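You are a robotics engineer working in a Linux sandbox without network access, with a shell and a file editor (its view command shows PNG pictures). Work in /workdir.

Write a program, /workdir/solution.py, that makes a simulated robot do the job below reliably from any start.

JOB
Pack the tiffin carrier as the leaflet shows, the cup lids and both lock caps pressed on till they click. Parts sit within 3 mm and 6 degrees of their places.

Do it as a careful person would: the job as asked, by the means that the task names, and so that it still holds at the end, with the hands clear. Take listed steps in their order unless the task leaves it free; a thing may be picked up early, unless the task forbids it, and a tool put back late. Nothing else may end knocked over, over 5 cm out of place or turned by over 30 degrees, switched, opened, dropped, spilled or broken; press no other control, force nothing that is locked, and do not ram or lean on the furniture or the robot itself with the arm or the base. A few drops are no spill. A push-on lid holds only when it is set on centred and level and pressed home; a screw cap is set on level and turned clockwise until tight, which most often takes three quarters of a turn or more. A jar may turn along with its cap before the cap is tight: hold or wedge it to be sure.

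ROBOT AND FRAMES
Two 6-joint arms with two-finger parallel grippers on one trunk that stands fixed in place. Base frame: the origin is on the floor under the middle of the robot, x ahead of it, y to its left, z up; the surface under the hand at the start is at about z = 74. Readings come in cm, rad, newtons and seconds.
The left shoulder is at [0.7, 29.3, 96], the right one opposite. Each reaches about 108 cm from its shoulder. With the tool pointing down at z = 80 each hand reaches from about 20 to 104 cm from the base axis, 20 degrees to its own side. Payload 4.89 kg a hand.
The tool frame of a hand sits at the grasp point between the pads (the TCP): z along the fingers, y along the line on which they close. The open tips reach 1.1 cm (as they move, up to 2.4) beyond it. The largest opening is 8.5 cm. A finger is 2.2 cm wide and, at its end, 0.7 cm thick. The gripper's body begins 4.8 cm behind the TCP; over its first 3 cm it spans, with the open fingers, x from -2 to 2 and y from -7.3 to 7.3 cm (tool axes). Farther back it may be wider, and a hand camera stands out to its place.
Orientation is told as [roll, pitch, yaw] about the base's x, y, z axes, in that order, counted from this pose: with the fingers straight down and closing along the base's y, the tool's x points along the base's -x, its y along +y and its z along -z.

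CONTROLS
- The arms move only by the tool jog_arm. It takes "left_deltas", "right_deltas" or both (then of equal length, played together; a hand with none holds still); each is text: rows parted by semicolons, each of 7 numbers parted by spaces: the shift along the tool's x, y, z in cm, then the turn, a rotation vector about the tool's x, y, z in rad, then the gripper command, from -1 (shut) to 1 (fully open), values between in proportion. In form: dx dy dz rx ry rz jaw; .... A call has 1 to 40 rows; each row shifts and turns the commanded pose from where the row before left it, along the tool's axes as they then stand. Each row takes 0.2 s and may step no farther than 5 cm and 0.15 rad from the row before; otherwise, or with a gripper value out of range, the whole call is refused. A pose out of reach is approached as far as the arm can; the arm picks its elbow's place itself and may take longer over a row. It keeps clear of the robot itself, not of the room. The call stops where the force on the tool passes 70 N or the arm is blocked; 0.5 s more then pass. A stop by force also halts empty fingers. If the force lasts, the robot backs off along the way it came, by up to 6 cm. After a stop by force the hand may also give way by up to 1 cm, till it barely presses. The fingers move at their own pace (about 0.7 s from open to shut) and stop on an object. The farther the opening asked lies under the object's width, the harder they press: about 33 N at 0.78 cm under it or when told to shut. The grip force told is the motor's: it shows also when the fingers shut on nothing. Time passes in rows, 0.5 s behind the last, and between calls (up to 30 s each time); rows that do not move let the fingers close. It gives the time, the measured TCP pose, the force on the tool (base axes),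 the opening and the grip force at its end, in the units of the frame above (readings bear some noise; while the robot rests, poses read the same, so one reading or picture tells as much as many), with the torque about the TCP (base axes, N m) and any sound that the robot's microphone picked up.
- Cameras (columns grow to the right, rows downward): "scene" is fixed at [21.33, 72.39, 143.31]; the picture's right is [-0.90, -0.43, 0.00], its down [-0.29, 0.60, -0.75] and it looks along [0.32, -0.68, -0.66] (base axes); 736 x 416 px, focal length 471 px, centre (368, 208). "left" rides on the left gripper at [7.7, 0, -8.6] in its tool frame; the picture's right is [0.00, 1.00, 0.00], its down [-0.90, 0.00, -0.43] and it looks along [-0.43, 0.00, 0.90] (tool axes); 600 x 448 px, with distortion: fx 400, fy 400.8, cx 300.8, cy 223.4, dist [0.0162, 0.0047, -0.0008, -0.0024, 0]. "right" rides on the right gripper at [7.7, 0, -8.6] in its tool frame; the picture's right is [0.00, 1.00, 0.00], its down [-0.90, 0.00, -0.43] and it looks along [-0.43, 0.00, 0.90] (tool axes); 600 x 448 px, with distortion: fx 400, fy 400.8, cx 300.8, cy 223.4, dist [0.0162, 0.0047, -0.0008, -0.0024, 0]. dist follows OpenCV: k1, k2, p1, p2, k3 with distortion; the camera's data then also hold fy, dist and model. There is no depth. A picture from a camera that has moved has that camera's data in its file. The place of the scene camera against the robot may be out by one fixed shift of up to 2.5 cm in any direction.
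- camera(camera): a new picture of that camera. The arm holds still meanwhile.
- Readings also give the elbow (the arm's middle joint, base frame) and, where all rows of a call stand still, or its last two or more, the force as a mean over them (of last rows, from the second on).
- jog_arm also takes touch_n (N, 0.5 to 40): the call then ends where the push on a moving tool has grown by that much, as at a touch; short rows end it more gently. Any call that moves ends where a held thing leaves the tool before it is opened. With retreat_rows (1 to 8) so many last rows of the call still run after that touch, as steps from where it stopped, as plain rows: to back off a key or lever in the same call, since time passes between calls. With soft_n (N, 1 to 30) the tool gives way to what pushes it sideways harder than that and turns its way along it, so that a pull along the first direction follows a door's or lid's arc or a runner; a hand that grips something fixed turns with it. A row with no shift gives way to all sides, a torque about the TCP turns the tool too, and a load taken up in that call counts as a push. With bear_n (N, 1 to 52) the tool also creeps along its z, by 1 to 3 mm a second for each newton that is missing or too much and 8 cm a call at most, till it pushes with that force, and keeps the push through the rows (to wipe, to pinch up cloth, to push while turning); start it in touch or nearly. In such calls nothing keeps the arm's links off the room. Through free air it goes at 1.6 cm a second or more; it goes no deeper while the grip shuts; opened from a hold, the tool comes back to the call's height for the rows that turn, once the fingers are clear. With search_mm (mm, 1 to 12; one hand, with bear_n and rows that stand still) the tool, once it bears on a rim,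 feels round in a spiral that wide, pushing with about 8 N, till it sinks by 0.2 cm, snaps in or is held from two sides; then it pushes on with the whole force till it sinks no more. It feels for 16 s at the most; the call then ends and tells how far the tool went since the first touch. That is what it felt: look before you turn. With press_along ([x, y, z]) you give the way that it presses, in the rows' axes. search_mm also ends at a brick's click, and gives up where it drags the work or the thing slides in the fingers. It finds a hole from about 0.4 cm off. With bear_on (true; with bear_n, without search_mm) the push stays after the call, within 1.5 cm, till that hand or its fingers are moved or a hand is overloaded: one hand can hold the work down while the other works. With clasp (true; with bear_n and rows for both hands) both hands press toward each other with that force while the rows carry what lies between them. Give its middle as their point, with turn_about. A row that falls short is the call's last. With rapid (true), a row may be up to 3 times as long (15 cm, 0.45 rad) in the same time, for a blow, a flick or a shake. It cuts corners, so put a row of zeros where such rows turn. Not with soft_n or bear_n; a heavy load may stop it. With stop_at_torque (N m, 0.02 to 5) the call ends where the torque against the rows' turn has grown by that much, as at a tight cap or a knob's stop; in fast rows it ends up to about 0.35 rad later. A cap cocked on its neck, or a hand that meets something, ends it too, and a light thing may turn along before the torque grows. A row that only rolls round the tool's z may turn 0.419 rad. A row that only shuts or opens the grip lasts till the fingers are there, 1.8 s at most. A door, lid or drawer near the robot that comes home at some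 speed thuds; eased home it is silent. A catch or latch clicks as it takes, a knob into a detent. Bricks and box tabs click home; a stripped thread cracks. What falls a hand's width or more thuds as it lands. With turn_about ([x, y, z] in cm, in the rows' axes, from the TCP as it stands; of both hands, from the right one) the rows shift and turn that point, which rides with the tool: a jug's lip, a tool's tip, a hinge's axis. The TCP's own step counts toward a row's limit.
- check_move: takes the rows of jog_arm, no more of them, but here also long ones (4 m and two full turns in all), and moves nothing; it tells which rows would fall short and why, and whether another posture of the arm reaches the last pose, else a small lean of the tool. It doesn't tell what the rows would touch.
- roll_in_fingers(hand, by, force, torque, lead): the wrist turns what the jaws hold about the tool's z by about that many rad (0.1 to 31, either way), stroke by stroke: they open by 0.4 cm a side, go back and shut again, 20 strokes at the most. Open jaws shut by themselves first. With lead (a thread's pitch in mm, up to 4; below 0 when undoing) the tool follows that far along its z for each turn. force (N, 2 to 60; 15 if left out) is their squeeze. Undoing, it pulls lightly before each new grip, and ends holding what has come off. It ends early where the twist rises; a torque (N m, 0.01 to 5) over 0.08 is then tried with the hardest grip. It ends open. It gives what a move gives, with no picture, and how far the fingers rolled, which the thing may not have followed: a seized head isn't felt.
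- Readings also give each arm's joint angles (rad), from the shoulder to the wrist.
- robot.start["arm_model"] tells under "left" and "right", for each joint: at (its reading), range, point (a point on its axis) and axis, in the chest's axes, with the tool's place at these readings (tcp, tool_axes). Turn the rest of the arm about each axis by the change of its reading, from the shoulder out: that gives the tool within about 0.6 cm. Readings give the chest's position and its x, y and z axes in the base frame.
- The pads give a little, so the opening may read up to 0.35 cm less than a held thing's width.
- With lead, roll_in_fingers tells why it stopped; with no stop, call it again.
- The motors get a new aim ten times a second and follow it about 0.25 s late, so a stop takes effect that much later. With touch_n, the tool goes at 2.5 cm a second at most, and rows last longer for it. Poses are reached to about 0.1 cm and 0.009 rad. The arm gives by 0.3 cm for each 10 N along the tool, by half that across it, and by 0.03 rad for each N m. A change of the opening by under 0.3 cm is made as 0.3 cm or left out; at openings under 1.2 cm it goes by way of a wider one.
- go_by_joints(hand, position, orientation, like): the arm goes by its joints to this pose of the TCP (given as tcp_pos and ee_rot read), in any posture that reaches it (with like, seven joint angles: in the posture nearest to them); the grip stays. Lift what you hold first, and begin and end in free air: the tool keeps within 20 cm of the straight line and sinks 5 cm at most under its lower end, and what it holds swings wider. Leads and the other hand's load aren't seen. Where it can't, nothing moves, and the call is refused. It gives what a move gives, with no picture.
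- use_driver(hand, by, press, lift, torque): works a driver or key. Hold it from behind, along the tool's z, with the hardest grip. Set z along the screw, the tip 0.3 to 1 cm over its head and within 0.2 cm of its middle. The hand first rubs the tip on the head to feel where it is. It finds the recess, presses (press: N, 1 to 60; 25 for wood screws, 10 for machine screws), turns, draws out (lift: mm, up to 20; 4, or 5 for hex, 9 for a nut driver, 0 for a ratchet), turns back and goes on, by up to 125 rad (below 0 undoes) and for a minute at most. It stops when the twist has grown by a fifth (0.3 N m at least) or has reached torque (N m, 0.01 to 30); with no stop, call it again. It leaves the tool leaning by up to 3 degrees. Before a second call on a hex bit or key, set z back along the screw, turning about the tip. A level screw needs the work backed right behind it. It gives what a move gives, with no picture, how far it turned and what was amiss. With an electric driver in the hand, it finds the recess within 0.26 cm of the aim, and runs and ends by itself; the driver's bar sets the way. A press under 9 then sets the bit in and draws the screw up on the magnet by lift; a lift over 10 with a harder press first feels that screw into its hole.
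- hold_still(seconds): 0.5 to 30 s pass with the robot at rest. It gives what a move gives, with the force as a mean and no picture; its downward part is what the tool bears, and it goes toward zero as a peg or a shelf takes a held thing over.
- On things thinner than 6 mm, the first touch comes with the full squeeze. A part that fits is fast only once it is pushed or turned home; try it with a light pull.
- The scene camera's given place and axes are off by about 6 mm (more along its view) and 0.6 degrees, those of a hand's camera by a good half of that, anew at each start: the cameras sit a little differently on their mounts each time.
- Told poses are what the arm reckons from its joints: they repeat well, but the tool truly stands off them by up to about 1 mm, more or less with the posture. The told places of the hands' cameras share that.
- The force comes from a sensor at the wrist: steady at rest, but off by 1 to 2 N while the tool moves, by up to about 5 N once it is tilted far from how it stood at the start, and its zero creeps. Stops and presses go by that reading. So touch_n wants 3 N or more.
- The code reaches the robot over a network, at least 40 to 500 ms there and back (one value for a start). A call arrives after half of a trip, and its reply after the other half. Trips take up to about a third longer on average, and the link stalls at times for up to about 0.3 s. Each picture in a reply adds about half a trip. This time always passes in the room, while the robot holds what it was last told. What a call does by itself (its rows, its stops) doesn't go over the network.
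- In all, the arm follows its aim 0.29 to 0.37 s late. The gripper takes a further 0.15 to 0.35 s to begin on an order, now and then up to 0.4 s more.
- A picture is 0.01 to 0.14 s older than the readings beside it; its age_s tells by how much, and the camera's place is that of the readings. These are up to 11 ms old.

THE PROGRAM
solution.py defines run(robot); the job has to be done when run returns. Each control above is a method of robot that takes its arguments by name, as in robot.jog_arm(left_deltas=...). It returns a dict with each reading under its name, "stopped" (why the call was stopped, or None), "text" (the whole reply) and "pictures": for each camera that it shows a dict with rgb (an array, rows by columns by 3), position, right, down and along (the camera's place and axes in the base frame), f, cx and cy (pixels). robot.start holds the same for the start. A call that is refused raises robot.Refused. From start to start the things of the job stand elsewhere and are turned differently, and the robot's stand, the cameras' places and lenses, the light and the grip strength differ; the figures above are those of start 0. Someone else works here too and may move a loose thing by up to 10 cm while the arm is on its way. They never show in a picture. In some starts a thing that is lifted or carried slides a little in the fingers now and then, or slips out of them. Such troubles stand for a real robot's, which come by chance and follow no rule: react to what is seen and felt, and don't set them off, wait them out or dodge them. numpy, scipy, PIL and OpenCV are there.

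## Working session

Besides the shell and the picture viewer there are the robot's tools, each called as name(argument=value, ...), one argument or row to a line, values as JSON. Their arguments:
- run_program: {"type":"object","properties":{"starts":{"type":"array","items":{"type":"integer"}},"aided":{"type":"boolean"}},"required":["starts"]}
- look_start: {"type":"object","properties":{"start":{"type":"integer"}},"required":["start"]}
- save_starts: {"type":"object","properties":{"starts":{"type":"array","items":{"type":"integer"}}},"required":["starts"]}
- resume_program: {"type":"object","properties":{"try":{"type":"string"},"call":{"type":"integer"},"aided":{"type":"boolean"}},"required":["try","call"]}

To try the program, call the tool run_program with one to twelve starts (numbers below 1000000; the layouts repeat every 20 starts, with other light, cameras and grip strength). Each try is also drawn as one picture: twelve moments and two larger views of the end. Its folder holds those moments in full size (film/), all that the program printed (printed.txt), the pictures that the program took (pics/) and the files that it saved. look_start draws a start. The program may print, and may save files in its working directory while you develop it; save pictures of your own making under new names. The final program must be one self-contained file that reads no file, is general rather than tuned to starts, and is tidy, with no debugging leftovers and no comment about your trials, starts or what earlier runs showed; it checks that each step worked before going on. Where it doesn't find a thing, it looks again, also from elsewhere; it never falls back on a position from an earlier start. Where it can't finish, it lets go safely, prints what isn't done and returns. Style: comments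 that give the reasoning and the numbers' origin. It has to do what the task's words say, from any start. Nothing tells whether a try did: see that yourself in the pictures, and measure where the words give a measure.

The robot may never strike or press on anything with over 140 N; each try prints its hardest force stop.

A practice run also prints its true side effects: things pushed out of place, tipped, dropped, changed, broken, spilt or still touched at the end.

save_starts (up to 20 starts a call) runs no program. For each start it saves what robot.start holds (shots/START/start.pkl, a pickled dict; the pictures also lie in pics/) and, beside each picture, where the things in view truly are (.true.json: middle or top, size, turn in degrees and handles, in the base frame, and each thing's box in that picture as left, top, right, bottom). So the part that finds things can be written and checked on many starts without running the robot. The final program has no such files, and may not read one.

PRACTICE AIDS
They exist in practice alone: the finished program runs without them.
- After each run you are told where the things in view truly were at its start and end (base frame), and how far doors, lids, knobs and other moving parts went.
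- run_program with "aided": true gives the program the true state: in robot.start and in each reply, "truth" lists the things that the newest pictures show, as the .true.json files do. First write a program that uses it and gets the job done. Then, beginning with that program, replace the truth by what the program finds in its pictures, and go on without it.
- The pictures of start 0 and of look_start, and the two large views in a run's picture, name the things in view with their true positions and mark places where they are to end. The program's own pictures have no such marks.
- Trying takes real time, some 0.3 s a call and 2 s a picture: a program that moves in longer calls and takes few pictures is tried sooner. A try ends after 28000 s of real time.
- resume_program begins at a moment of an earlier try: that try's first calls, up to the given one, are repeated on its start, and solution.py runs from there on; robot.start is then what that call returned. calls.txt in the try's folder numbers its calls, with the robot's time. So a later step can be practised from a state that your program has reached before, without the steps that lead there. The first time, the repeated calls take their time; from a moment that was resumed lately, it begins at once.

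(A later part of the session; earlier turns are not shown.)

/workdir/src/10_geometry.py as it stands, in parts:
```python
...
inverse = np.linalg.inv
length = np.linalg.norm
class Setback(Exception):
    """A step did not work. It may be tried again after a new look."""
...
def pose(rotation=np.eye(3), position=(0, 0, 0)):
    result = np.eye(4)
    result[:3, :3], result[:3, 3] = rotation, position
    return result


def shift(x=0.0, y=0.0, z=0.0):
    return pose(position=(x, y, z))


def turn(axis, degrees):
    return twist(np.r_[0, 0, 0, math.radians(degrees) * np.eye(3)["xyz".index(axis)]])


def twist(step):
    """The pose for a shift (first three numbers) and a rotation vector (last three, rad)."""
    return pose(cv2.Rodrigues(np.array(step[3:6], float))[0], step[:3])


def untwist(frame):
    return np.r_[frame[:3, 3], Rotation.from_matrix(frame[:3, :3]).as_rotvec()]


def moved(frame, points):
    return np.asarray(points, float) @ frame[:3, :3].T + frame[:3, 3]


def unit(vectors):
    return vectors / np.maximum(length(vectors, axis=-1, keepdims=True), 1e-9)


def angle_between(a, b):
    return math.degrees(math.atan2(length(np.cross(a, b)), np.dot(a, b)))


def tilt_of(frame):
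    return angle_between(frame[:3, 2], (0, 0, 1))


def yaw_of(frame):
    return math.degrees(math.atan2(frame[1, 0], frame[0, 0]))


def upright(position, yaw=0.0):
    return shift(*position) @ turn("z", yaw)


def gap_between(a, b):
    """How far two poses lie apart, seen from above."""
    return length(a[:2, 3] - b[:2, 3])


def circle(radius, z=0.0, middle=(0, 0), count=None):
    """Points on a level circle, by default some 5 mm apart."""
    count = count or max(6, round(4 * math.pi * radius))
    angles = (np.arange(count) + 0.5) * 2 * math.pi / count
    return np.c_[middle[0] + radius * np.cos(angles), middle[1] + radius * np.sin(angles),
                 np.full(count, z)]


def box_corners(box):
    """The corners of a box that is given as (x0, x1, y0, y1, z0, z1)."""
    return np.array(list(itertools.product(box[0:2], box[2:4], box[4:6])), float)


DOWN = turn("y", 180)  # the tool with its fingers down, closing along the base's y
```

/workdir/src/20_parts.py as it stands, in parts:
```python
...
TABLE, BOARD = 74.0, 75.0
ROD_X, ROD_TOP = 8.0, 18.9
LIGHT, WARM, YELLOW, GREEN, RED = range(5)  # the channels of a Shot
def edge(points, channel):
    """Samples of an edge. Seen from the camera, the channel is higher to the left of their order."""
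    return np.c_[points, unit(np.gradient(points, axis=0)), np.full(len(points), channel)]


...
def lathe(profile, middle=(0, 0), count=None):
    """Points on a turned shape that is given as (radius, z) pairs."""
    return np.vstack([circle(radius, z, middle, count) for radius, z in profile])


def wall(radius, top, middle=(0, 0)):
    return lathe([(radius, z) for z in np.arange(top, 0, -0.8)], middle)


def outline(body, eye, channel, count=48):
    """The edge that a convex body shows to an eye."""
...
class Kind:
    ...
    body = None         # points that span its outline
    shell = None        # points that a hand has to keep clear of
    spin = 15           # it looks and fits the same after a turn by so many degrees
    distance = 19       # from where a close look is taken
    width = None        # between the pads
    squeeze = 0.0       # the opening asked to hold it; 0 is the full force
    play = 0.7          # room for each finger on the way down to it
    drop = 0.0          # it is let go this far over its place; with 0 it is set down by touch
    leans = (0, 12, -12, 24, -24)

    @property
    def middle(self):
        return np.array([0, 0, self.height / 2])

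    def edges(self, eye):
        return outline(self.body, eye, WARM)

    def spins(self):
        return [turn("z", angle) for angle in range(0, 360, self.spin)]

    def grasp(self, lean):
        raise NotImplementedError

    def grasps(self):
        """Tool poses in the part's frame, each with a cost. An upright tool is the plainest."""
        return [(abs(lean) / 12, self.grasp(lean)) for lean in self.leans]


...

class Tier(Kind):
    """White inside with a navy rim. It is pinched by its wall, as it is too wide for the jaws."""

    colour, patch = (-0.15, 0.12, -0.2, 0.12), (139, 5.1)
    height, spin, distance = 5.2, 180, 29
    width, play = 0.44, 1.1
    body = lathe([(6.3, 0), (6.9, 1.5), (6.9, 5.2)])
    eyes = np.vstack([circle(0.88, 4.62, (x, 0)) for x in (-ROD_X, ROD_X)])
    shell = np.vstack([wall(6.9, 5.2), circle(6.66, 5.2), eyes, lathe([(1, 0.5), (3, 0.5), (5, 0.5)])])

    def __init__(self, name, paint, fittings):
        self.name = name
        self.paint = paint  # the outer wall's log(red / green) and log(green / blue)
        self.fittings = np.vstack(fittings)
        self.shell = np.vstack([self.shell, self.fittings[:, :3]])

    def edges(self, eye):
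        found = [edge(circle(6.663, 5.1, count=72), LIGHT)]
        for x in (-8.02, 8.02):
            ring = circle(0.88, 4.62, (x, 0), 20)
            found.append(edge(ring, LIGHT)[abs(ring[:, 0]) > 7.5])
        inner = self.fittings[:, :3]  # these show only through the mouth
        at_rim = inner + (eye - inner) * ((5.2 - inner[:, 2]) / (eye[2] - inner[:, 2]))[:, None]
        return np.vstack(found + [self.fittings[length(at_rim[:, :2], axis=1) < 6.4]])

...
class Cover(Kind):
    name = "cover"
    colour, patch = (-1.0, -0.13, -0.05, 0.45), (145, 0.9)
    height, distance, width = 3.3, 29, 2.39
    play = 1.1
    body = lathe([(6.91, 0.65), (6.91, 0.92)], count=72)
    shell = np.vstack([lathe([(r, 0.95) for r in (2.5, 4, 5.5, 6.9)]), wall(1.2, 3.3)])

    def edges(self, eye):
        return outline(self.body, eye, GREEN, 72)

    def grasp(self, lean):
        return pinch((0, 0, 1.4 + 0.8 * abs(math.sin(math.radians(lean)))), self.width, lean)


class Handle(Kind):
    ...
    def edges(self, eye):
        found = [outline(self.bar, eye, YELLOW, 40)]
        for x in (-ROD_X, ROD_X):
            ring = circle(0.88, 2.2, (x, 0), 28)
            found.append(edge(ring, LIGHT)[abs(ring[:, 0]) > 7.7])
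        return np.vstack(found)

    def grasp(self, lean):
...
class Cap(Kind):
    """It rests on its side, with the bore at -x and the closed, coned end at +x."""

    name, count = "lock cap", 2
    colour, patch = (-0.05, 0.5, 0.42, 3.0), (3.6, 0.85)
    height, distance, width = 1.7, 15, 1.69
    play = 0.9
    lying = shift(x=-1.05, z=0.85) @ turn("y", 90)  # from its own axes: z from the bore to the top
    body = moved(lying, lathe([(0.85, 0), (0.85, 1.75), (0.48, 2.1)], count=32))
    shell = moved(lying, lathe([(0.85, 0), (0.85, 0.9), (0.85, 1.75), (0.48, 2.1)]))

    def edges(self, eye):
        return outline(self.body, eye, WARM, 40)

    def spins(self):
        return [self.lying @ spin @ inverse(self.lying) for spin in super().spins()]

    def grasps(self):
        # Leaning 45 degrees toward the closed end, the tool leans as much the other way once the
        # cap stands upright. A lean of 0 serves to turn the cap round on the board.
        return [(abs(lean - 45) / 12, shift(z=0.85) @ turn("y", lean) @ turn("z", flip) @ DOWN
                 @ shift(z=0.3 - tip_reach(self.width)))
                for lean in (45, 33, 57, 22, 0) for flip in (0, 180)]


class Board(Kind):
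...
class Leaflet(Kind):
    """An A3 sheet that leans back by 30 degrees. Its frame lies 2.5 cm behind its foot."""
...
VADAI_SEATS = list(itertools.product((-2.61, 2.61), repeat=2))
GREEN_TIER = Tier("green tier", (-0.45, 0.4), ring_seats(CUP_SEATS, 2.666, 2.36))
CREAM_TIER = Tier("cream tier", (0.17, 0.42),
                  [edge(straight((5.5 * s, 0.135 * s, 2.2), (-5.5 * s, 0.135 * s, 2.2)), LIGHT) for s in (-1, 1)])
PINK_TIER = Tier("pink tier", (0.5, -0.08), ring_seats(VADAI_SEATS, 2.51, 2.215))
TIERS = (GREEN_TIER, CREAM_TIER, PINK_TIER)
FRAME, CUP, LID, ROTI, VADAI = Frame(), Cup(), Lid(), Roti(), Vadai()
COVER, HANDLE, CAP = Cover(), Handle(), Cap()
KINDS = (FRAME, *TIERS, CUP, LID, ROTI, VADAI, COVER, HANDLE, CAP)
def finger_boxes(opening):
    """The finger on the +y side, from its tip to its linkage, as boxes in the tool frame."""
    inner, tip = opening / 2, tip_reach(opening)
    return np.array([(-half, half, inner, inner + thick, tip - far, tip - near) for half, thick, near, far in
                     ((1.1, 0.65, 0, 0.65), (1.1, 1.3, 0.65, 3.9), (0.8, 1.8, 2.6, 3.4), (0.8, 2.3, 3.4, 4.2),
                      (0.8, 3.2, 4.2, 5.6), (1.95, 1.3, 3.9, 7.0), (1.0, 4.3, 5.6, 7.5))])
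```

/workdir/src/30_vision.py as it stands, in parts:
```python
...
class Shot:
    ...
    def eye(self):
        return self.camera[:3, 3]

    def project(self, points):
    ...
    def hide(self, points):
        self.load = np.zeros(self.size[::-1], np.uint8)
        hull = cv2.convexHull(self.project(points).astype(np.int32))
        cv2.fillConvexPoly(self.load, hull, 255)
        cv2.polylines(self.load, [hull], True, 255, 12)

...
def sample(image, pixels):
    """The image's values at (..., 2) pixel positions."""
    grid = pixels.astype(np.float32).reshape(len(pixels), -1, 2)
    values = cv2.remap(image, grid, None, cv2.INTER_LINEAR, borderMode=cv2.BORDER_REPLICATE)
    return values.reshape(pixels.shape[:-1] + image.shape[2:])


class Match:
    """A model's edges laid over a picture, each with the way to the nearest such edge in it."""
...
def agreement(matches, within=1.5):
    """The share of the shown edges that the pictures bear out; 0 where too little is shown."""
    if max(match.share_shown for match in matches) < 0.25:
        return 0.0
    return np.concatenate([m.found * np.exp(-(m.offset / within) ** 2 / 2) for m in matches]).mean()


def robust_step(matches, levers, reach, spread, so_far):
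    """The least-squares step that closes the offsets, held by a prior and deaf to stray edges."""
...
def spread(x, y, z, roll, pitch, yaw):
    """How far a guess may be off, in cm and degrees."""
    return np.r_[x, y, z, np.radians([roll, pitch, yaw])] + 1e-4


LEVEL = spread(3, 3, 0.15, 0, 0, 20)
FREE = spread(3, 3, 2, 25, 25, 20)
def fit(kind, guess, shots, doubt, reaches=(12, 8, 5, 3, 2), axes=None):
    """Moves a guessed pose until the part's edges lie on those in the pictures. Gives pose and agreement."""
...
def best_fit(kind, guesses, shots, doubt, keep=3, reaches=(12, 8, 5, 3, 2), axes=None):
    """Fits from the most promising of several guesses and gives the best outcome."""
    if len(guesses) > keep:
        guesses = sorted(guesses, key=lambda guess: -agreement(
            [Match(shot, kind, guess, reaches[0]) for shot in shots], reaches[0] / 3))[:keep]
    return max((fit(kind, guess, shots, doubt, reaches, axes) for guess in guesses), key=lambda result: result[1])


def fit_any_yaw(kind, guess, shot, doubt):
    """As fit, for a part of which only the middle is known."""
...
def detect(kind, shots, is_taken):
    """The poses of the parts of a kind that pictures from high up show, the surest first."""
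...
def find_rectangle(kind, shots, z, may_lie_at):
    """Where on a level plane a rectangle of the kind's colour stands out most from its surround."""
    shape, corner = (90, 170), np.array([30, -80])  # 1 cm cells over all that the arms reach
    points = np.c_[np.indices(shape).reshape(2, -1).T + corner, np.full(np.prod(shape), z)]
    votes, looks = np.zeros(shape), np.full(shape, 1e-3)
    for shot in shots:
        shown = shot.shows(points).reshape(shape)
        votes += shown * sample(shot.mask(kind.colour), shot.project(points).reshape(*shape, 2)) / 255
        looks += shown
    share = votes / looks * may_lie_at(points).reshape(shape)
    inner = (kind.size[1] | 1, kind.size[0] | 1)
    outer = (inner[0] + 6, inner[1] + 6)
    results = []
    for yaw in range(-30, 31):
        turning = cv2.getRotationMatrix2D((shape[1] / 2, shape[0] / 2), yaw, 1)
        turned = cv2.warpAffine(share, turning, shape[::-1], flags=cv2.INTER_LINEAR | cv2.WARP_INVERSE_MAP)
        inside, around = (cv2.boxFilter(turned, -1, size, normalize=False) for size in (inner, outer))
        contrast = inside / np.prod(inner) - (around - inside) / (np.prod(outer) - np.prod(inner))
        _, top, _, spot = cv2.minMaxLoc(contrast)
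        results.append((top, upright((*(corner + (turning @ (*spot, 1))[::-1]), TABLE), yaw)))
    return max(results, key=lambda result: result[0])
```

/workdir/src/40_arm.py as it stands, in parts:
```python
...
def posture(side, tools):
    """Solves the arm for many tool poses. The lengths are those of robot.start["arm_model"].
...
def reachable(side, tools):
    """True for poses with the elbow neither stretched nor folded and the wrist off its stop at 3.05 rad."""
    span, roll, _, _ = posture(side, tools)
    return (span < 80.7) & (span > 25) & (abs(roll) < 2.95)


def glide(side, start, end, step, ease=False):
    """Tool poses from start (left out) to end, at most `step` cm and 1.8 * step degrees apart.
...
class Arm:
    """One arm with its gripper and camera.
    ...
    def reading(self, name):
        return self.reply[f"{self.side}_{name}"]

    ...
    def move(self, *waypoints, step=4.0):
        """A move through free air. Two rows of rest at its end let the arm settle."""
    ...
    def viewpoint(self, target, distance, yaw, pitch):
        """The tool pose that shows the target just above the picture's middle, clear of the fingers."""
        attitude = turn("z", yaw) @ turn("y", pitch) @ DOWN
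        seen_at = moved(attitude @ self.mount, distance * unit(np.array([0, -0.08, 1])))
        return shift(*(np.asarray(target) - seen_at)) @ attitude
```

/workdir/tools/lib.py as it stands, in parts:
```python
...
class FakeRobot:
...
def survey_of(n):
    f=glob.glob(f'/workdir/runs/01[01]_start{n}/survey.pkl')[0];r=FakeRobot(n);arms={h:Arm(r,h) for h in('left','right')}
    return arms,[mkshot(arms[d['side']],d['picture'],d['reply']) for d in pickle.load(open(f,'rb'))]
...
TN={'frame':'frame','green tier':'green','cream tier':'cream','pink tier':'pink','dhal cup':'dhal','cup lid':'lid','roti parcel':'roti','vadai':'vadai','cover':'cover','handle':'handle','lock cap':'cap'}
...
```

```bash
cd /workdir; python - <<'EOF'
s=open('src/30_vision.py').read()
s=s.replace('''    share = votes / looks * may_lie_at(points).reshape(shape)
''','''    maps = np.dstack([votes / looks, may_lie_at(points).reshape(shape)])
''').replace('''        turned = cv2.warpAffine(share, turning, shape[::-1], flags=cv2.INTER_LINEAR | cv2.WARP_INVERSE_MAP)
        inside, around = (cv2.boxFilter(turned, -1, size, normalize=False) for size in (inner, outer))
''','''        share, allowed = cv2.split(
            cv2.warpAffine(maps, turning, shape[::-1], flags=cv2.INTER_LINEAR | cv2.WARP_INVERSE_MAP))
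        inside, around = (cv2.boxFilter(share, -1, size, normalize=False) for size in (inner, outer))
''').replace("cv2.minMaxLoc(contrast)","cv2.minMaxLoc(contrast * allowed)")
open('src/30_vision.py','w').write(s)
s=open('src/20_parts.py').read()
s=s.replace('(-0.45, 0.4), ring','(-0.17, 0.31), ring').replace('"cream tier", (0.17, 0.42)','"cream tier", (0.16, 0.33)').replace('(0.5, -0.08)','(0.45, 0.0)')
s=s.replace('''    leans = (0, 12, -12, 24, -24)

    @property
    def middle(self):
        return np.array([0, 0, self.height / 2])
''','''    leans = (0, 12, -12, 24, -24)
    threaded = False    # it goes over or between the rods
    slack = (1, 0.1, 1, 1, 15, 1.5)  # how it can shift and turn in the tool's axes between the flat pads

    @property
    def middle(self):
        return np.array([0, 0, self.height / 2])

    @property
    def radius(self):
        return length(self.shell[:, :2], axis=1).max()
''')
s=s.replace('''    width, play = 0.44, 1.1
''','''    width, play, threaded = 0.44, 1.1, True
    slack = (1, 0.15, 1, 3, 15, 8)
''').replace('''    eyes = np.vstack([circle(0.88, 4.62, (x, 0)) for x in (-ROD_X, ROD_X)])
    shell = np.vstack([wall(6.9, 5.2), circle(6.66, 5.2), eyes, lathe([(1, 0.5), (3, 0.5), (5, 0.5)])])
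''','''    rim = edge(circle(6.663, 5.1, count=72), LIGHT)
    eyes = ring_ends(4.62)
    shell = np.vstack([wall(6.9, 5.2), circle(6.66, 5.2), eyes[:, :3], lathe([(1, 0.5), (3, 0.5), (5, 0.5)])])
''').replace('''        found = [edge(circle(6.663, 5.1, count=72), LIGHT)]
        for x in (-8.02, 8.02):
            ring = circle(0.88, 4.62, (x, 0), 20)
            found.append(edge(ring, LIGHT)[abs(ring[:, 0]) > 7.5])
''','').replace("np.vstack(found + [self.fittings[length","np.vstack([self.rim, self.eyes, self.fittings[length")
s=s.replace('''class Tier(Kind):''','''def ring_ends(z):
    """The free outer edges of the two steel rings that go over the rods."""
    rings = np.vstack([edge(circle(0.88, z, (x, 0), 24), LIGHT) for x in (-ROD_X, ROD_X)])
    return rings[abs(rings[:, 0]) > 7.6]


class Tier(Kind):''')
s=s.replace('''        found = [outline(self.bar, eye, YELLOW, 40)]
        for x in (-ROD_X, ROD_X):
            ring = circle(0.88, 2.2, (x, 0), 28)
            found.append(edge(ring, LIGHT)[abs(ring[:, 0]) > 7.7])
        return np.vstack(found)
''','''        return np.vstack([outline(self.bar, eye, YELLOW, 40), self.sleeves])
''').replace('''    play = 1.1
    bar =''','''    play, threaded = 1.1, True
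    slack = (1, 0.1, 1, 10, 15, 1.5)  # the round bar can also roll
    sleeves = ring_ends(2.2)
    bar =''').replace('''    play = 1.1
    body = lathe([(6.91''','''    play, threaded = 1.1, True
    body = lathe([(6.91''').replace("    play = 0.9\n","    play, threaded = 0.9, True\n")
s=s.replace("body = moved(lying, lathe([(0.85, 0), (0.85, 1.75), (0.48, 2.1)], count=32))","body = moved(lying, lathe([(0.835, 0), (0.835, 1.74), (0.47, 2.08)], count=32))")
open('src/20_parts.py','w').write(s)
EOF
cat > src/50_room.py <<'EOF'

# ---------------------------------------------------------------------------- keeping clear

# The hand behind its fingers, as boxes in the tool frame with 4 mm to spare: linkage, base,
# camera, and the plug box opposite the camera.
HAND_BOXES = np.array([(-2, 2, -7.3, 7.3, -11, -4.8), (-3.9, 3.9, -4.2, 4.2, -18, -7.8),
                       (3.5, 9.6, -1.6, 1.6, -13, -7), (-5.9, -3, -1.8, 1.8, -13, -8.8)]) + (-0.4, 0.4) * 3
LINK_RADIUS = 6.0


class Part:
    def __init__(self, kind, place):
        self.kind, self.pose = kind, place
        self.seat = None  # once it is packed: its pose in the carrier's frame

    @property
    def middle(self):
        return moved(self.pose, self.kind.middle)

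    @property
    def shell(self):
        return moved(self.pose, self.kind.shell)


def raised(frame, by):
    return shift(z=by) @ frame


class Room:
    """What one arm has to keep clear of, at one opening and with or without a load."""

    def __init__(self, side, board, things, opening, load=None, hold=None):
        self.side, self.to_board = side, inverse(board.pose)
        self.points = np.vstack([thing.shell for thing in (board, *things)])
        self.tall = self.points[self.points[:, 2] > BOARD + 7]
        self.boxes = np.vstack([finger_boxes(opening), HAND_BOXES])
        corners = np.vstack([box_corners(box) for box in self.boxes])
        self.corners = np.vstack([corners, corners * (1, -1, 1)])
        self.hold = hold
        if load is not None:
            self.load_box = np.c_[load.kind.shell.min(0), load.kind.shell.max(0)]
            self.load_box[2, 0] = 0
            self.corners = np.vstack([self.corners, moved(hold, load.kind.body[::3])])

    def gap(self, tool, links):
        """The least distance from hand, load, wrist and forearm to anything; below 0 they overlap."""
        corners = moved(tool, self.corners)
        over_board = (abs(moved(self.to_board, corners)[:, :2]) < np.divide(Board.size, 2)).all(1)
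        gaps = [3.0, (corners[:, 2] - np.where(over_board, BOARD, TABLE)).min(), links[:, 2].min() - LINK_RADIUS - BOARD]
        near = self.points[((self.points > corners.min(0) - 3) & (self.points < corners.max(0) + 3)).all(1)]
        if len(near):
            local = moved(inverse(tool), near).T
            local[1] = abs(local[1])  # the hand is the same on both sides
            gaps.append(np.maximum(self.boxes.T[0::2, :, None] - local[:, None],
                                   local[:, None] - self.boxes.T[1::2, :, None]).max(0).min())
            if self.hold is not None:
                local = moved(inverse(tool @ self.hold), near)
                gaps.append(np.maximum(self.load_box[:, 0] - local, local - self.load_box[:, 1]).max(1).min())
        tall = self.tall[self.tall[:, 2] > links[:, 2].min() - LINK_RADIUS - 3]
        if len(tall):
            gaps.append(length(tall[:, None] - links, axis=2).min() - LINK_RADIUS)
        return min(gaps)

    def gaps(self, tools):
        return np.array([self.gap(tool, links) for tool, links in zip(tools, posture(self.side, tools)[3])])

    def strain(self, tool, rise):
        """The cost of coming straight down to a pose from `rise` above it; infinite where that can't be."""
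        column = np.array([raised(tool, by) for by in np.linspace(0, rise, 2 + int(rise / 2))])
        if tool[2, 2] > -0.35 or not reachable(self.side, column).all():
            return math.inf
        span, roll, _, links = posture(self.side, column)
        gap = math.inf
        for step, step_links in zip(column, links):
            gap = min(gap, self.gap(step, step_links))
            if gap < 0.03:
                return math.inf
        return 6 * max(0, 0.5 - gap) + max(0, span.max() - 77) / 2 + abs(roll[0]) / 4

    def lifted(self, tool, height):
        """The pose at no less than this height, drawn in toward the shoulder as far as the reach demands."""
        tool = raised(tool, max(0, height - tool[2, 3]))
        for _ in range(30):
            span, _, bearing, _ = posture(self.side, tool[None])
            if span[0] < 80.6:
                break
            tool = shift(-math.cos(bearing[0]), -math.sin(bearing[0])) @ tool
        return tool

    def route(self, start, goal):
        """Waypoints up, over and down: the best trade between a short way and a wide berth, or None."""
        floor = min(0, *self.gaps(np.array([start, goal]))) - 0.05
        lowest = max(start[2, 3], goal[2, 3])
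        if gap_between(start, goal) > 6:
            # Over the height of all loose things, since any of them may have been moved unseen.
            lowest = max(lowest, *(BOARD + 9.5 + tool[2, 3] - moved(tool, self.corners)[:, 2].min()
                                   for tool in (start, goal)))
        routes = [[goal]] if min(start[2, 3], goal[2, 3]) >= lowest - 3 or gap_between(start, goal) <= 6 else []
        for height in np.arange(lowest, max(lowest + 1, 114), 3.5):
            routes.append([self.lifted(start, height), self.lifted(goal, height), goal])
        best, best_cost = None, math.inf
        for waypoints in routes:
            tools = np.vstack([glide(self.side, a, b, 1.5) for a, b in zip([start] + waypoints, waypoints)])
            if len(tools) >= best_cost or not reachable(self.side, tools[len(tools) > 3 and 3:]).all():
                continue
            gaps = self.gaps(tools)
            cost = len(tools) + 10 * (np.maximum(0, 2 - gaps) ** 2).sum()
            if gaps.min() > floor and cost < best_cost:
                best, best_cost = waypoints, cost
        return best
EOF
cat > src/60_bench.py <<'EOF'

# ---------------------------------------------------------------------------- knowing where things are

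class Carrier(Kind):
    """The frame with all that is packed so far, as one model made of what shows on top."""

    name, height, distance = "carrier", 0.0, 29

    def __init__(self, packed):
        self.top = [part for part in packed if part.kind.threaded or part.kind is FRAME][-1]
        tier = ([None] + [part for part in packed if part.kind in TIERS])[-1]
        lid = [part for part in packed if part.kind in (COVER, HANDLE)]
        self.whole = lid or [self.top]
        self.pieces = np.zeros((0, 7))
        if lid or self.top is not packed[-1]:  # the tier's floor, or its rim too, is covered
            self.whole = lid
            self.pieces = self.seated(tier, Tier.eyes if lid else np.vstack([Tier.rim, Tier.eyes]))
        self.height = 2 * moved(self.top.seat, self.top.kind.middle)[2]

    @staticmethod
    def seated(part, edges):
        return np.c_[moved(part.seat, edges[:, :3]), edges[:, 3:6] @ part.seat[:3, :3].T, edges[:, 6]]

    def edges(self, eye):
        return np.vstack([self.pieces] + [self.seated(part, part.kind.edges(moved(inverse(part.seat), eye)))
                                          for part in self.whole])


def levelled(kind, place):
    """The same pose with the part resting flat."""
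    middle = moved(place, kind.middle)
    return upright(middle - kind.middle, yaw_of(place))


class Bench:
    """The two arms and the map of the work place, and all the ways of looking that keep it true."""

    def __init__(self, robot):
        self.robot = robot
        self.arms = [Arm(robot, side) for side in ("left", "right")]
        self.board = Part(Board(), upright((70, 0, TABLE)))  # a stand-in until the first survey
        self.leaflet = []
        self.parts, self.packed = [], []
        self.carrier_seen_by = None

    def loose(self, kind):
        return [part for part in self.parts if part.kind is kind and part.seat is None]

    def room(self, arm, opening=None, without=None, loaded=True):
        load = arm.load if loaded else None
        things = [part for part in self.parts + self.leaflet if part not in (without, arm.load)]
        return Room(arm.side, self.board, things, arm.opening if opening is None else opening,
                    load, arm.hold if load else None)

    # ---- moving about

    def park(self, arm):
        """Out of the other arm's way, high up in front of the arm's own shoulder."""
        spot = shift(40, 52 if arm.side == "left" else -52, 110) @ DOWN
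        if length(arm.aim[:3, 3] - spot[:3, 3]) > 1:
            self.travel(arm, spot, alone=False)

    def travel(self, arm, goal, alone=True):
        if alone:
            for other in self.arms:
                if other is not arm:
                    self.park(other)
        route = self.room(arm).route(arm.aim, goal)
        if route is None:
            raise Setback(f"the {arm.side} hand finds no free way")
        arm.move(*route, step=3.0 if arm.load else 4.5)

    def shoot(self, arm):
        shot = arm.shoot()
        if arm.load:
            shot.hide(moved(shot.tool @ arm.hold, arm.load.kind.body))
        return shot

    def view(self, arm, target, distance, dislike, things=()):
        """Takes a picture from the free viewpoint that is least disliked.

        dislike(direction, tool) is a cost in degrees; the direction points from the target to the eye.
        """
        room = self.room(arm)
        screens = np.vstack([np.zeros((0, 3))] + [thing.shell for thing in things]) - target
        screens = screens[(screens[:, 2] > 0) & (length(screens, axis=1) < distance)]
        options = []
        for yaw, pitch, extra in itertools.product(range(-180, 180, 20), (-36, -24, -12, 0, 11, 21), (0, 4, 9)):
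            tool = arm.viewpoint(target, distance + extra, yaw, pitch)
            direction = unit(moved(tool, arm.mount[:3, 3]) - target)
            in_the_way = (length(np.cross(screens, direction), axis=1) < 2.5).sum()
            swing = math.degrees(length(untwist(inverse(arm.aim) @ tool)[3:]))
            options.append((dislike(direction, tool) + 2 * extra + swing / 12 + min(in_the_way, 40), tool))
        options.sort(key=lambda option: option[0])
        tools = np.array([tool for _, tool in options])
        for tool in tools[reachable(arm.side, tools)]:
            if room.gaps(tool[None])[0] > 1.5 and room.route(arm.aim, tool):
                self.travel(arm, tool)
                return self.shoot(arm)
        raise Setback(f"the {arm.side} hand finds no place to look from")

    def view_twice(self, arm, target, distance, things=(), apart=40):
        """One picture from above and one from aside, which together give height and tilt."""
        first = self.view(arm, target, distance, lambda way, _: angle_between(way, (0, 0, 1)), things)
        second = self.view(arm, target, distance, lambda way, _: (
            abs(angle_between(way, first.eye - target) - apart) + angle_between(way, (0, 0, 1)) / 4), things)
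        return [first, second]

    # ---- the first survey

    def sweep(self, arm, yaw=0):
        """Overlapping pictures, from 46 cm, of the arm's half of the table."""
        sign, shots = 1 if arm.side == "left" else -1, []
        for x, y, pitch in ((60, 2, 12), (60, 26, 12), (60, 50, 12), (82, 50, 0), (82, 26, 0), (82, 2, 0)):
            tool = self.room(arm).lifted(arm.viewpoint((x, sign * y, BOARD), 46, sign * yaw, pitch), 0)
            self.travel(arm, tool)
            shots.append(self.shoot(arm))
        return shots

    def is_taken(self, place, by):
        """True on the leaflet, whose drawings mimic the parts, and where one of these parts stands."""
        for leaflet in self.leaflet:
            behind, aside, _ = moved(inverse(leaflet.pose), place[:3, 3])
            if behind > -2.5 and abs(aside) < 22 + behind:
                return True
        return any(length(part.shell[:, :2] - place[:2, 3], axis=1).min() < 1.0
                   or gap_between(part.pose, place) < min(part.kind.radius, part.kind.distance / 5) for part in by)

    def map_out(self, shots, kinds):
        contrast, place = find_rectangle(self.board.kind, shots, BOARD, lambda points: np.ones(len(points)))
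        if contrast < 0.3:
            raise Setback("the work board was not found")
        self.board.pose = fit(self.board.kind, place, shots, spread(2, 2, 0, 0, 0, 3))[0]

        def just_behind_board(points):
            behind, aside, _ = moved(inverse(self.board.pose), points).T
            return (behind > 16) & (behind < 38) & (abs(aside) < 40)

        contrast, place = find_rectangle(Leaflet(), shots, TABLE, just_behind_board)
        self.leaflet = [Part(Leaflet(), place)] if contrast > 0.25 else []
        self.parts = []
        for kind in kinds:
            found = detect(kind, shots, lambda guess: self.is_taken(guess, self.parts))
            self.parts += [Part(kind, place) for _, place in found[:kind.count]]

    def calibrate(self, arm):
        """Finds how the camera truly sits on the hand, which is some millimetres off what is told.

        A tier is seen from all sides; only the true mount lets one pose of it fit every picture.
        """
        home = np.array([70, 15 if arm.side == "left" else -15, BOARD])
        tiers = sorted((part for part in self.parts if part.kind in TIERS), key=lambda part: length(part.middle - home))
        for tier in tiers * 2:
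            shots, felt = [], []
            for yaw, pitch in ((0, 21), (0, -24), (-80, 0), (-140, 11), (80, 0), (140, 11)):
                wish = arm.viewpoint(tier.middle, 27, yaw, pitch)
                shots.append(self.view(arm, tier.middle, 27, lambda _, tool: 3 * math.degrees(
                    length(untwist(inverse(wish) @ tool)[3:]))))
                felt.append(np.array(arm.reading("tcp_pos")))
            # The told camera and the told TCP differ by the told mount and by one fixed shift.
            turned = np.vstack([np.c_[shot.tool[:3, :3], np.eye(3)] for shot in shots])
            apart = np.concatenate([shot.told[:3, 3] - tcp for shot, tcp in zip(shots, felt)])
            arm.mount[:3, 3] = np.linalg.lstsq(turned, apart, rcond=None)[0][:3]
            start = fit_any_yaw(tier.kind, fit(tier.kind, tier.pose, shots[:1], LEVEL, (30, 15, 8))[0], shots[0], LEVEL)[0]
            place, change = start, np.r_[np.zeros(6), untwist(arm.correction)]
            for reach in (24, 16, 12, 8, 5, 3, 2, 2):
                matches = [Match(shot, tier.kind, place, reach) for shot in shots]
                levers = np.vstack([np.c_[m.levers(start), -m.levers(m.shot.camera)] for m in matches])
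                change += robust_step(matches, levers, reach, np.r_[FREE, spread(0.5, 0.5, 0.5, 0.5, 0.5, 0.5)], change)
                place, arm.correction = start @ twist(change[:6]), twist(change[6:])
            if min(agreement([Match(shot, tier.kind, place, 3)]) for shot in shots) > 0.5:
                return
            arm.correction = np.eye(4)
        raise Setback(f"the {arm.side} camera could not be calibrated")

    def survey(self):
        shots = [shot for arm in self.arms for shot in self.sweep(arm)]
        self.map_out(shots, (*TIERS, FRAME, COVER))
        for arm in self.arms[::-1]:
            self.calibrate(arm)
        self.map_out(shots, (*TIERS, FRAME, COVER, LID, CUP, ROTI, VADAI, HANDLE, CAP))

    # ---- single parts

    def measure(self, part, shots):
        """The pose of a part from close pictures, or None where it isn't there."""
        kind = part.kind
        guesses = [part.pose]
        if kind in (VADAI, CUP, LID):  # a tipped round thing can mislead a fit that starts level
            guesses += [part.pose @ shift(*kind.middle) @ turn("z", way) @ turn("x", 28) @ shift(*-kind.middle)
                        for way in range(0, 360, 90)]
        place, score = best_fit(kind, guesses, shots, FREE, 5, (24, 14, 8, 5, 3, 2))
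        flat, flat_score = fit(kind, levelled(kind, place), shots, spread(1, 1, 1, 0, 0, 10), (5, 3, 2))
        if tilt_of(place) < 2.5 or flat_score > score - 0.03:
            place, score = flat, flat_score
        return place if score > 0.5 else None

    def face_cap(self, arm, cap):
        """Looks at a cap's end and turns its model round where the dark bore is at the other one."""
        axis, others = cap.pose[:3, 0], [part for part in self.parts if part is not cap]
        shot = self.view(arm, cap.middle, 14, lambda way, _: 2 * min(
            angle_between(way, (0, 0, 0.9) + sign * axis) for sign in (-1, 1)), others)
        if np.dot(shot.eye - cap.middle, axis) > 0:
            cap.pose = cap.pose @ turn("z", 180)
        bore, face = (np.median(sample(shot.colours, shot.project(moved(cap.pose @ CAP.lying, circle(r, count=12))))[:, 2])
                      for r in (0.12, 0.62))
        if bore > 0.55 * face:
            cap.pose = cap.pose @ turn("z", 180)
        return shot, bore, face
EOF
cat > dev/looks.py <<'EOF'

import pickle,time
LOG=[]
_shoot=Arm.shoot
def _logged(self):
    cam=self.robot.camera;box={}
    class R:
        def camera(_,camera): box['r']=cam(camera=camera);return box['r']
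    real=self.robot;self.robot=R();s=_shoot(self);self.robot=real
    s.record=dict(picture=box['r']['pictures'][self.side],side=self.side,reply={k:v for k,v in self.reply.items() if k not in('pictures','text','truth')},truth=box['r'].get('truth'))
    return s
Arm.shoot=_logged
def run(robot):
    np.set_printoptions(suppress=True,precision=2,linewidth=200)
    b=Bench(robot);t0=time.time();b.survey()
    for a in b.arms: c=untwist(a.correction);print(a.side,c[:3],np.degrees(c[3:]),a.mount[:3,3])
    print('found',len(b.parts),[k.name for k in KINDS if len(b.loose(k))<k.count],'t',robot.hold_still(seconds=.5)['t'],round(time.time()-t0))
    out=dict(arms={a.side:(a.mount,a.correction) for a in b.arms},looks=[],board=b.board.pose,leaflet=[l.pose for l in b.leaflet])
    for part in sorted(b.parts,key=lambda p:-p.pose[1,3]):
        arm=b.arms[0 if part.pose[1,3]>5 else 1];rough=part.pose
        try:
            shots=b.view_twice(arm,part.middle,part.kind.distance,[p for p in b.parts if p is not part])
            P=b.measure(part,shots)
            if P is None: print('LOST',part.kind.name,part.middle)
            else: part.pose=P
            if part.kind is CAP:
                s,bore,face=b.face_cap(arm,part);shots.append(s);print('cap',part.middle,round(yaw_of(part.pose)),round(bore),round(face))
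            out['looks'].append(dict(kind=part.kind.name,rough=rough,pose=P,shots=[s.record for s in shots]))
        except Setback as e: print('SETBACK',part.kind.name,e)
    pickle.dump(out,open('looks.pkl','wb'));print('real',round(time.time()-t0))
EOF
cat > tools/t_map.py <<'EOF'
exec(open('/workdir/tools/lib.py').read())
tr=pickle.load(open('/workdir/out/truth_survey.pkl','rb'))
for n in [int(a) for a in sys.argv[1:]] or sorted(tr):
    arms,shots=survey_of(n);t0=time.time();b=Bench(FakeRobot(n));b.map_out(shots,(*TIERS, FRAME, COVER, LID, CUP, ROTI, VADAI, HANDLE, CAP));o=[]
    for p in b.parts:
        T=[t for t in tr[n] if TN[p.kind.name] in t['name']];d=[np.hypot(*(p.pose[:2,3]-t['centre'][:2])) for t in T]
        if not d or min(d)>1.5: o.append(f'{p.kind.name}@{p.middle}')
        elif p.kind.spin==180 and abs((yaw_of(p.pose)-T[int(np.argmin(d))]['yaw']+90)%180-90)>4: o.append(p.kind.name+' YAW')
    print(n,len(b.parts),'missing',[k.name for k in KINDS if len(b.loose(k))<k.count],o,b.leaflet[0].pose[:2,3],round(yaw_of(b.leaflet[0].pose)),f'{time.time()-t0:.1f}s')
EOF
python tools/t_map.py
```

```text
1 18 missing [] ['lock cap@[ 49.65 -42.62  76.35]', 'lock cap@[ 50.54 -37.62  76.25]'] [ 91. -21.] 0 4.7s
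2 18 missing [] ['lock cap@[ 61.93 -37.63  74.68]', 'lock cap@[ 62.84 -23.63  74.72]'] [108. -28.] 0 5.0s
3 18 missing [] ['lock cap@[ 74.41 -51.83  76.84]', 'lock cap@[ 70.12 -50.04  76.78]'] [103. -20.] 0 4.4s
4 18 missing [] ['lock cap@[ 74.72 -36.8   76.07]', 'lock cap@[ 71.93 -45.81  76.02]'] [106. -20.] 0 5.3s
5 17 missing ['dhal cup'] ['lock cap@[ 57.11 -39.54  75.75]', 'lock cap@[50.02 -5.68 75.89]'] [ 95.49 -19.29] 16 3.7s
8 18 missing [] ['lock cap@[ 71.64 -49.47  75.9 ]', 'lock cap@[ 60.56 -52.    75.64]'] [106.79 -23.19] -15 7.0s
9 18 missing [] ['lock cap@[ 66.92 -26.24  75.67]', 'lock cap@[65.38  3.36 76.29]'] [100.95  -9.72] 10 4.6s
11 18 missing [] ['lock cap@[ 62.67 -19.33  76.3 ]', 'lock cap@[ 48.39 -14.38  75.66]'] [ 93.79 -27.39] -4 4.8s
13 18 missing [] ['green tier YAW', 'lock cap@[ 72.7  -28.4   74.79]', 'lock cap@[59.79 -2.89 75.13]'] [103.45 -10.25] -12 6.0s
16 18 missing [] ['lock cap@[ 77.65 -31.06  76.49]', 'lock cap@[ 77.05 -11.01  75.69]'] [114.77  -9.82] 14 6.8s
17 18 missing [] ['lock cap@[ 71.68 -31.67  75.99]', 'lock cap@[ 75.76 -32.02  76.11]'] [107.97   1.65] -11 6.1s
19 18 missing [] ['lock cap@[55.73 -7.18 75.94]', 'lock cap@[ 42.2  -14.39  75.11]'] [89.64 -7.43] 11 4.4s
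```

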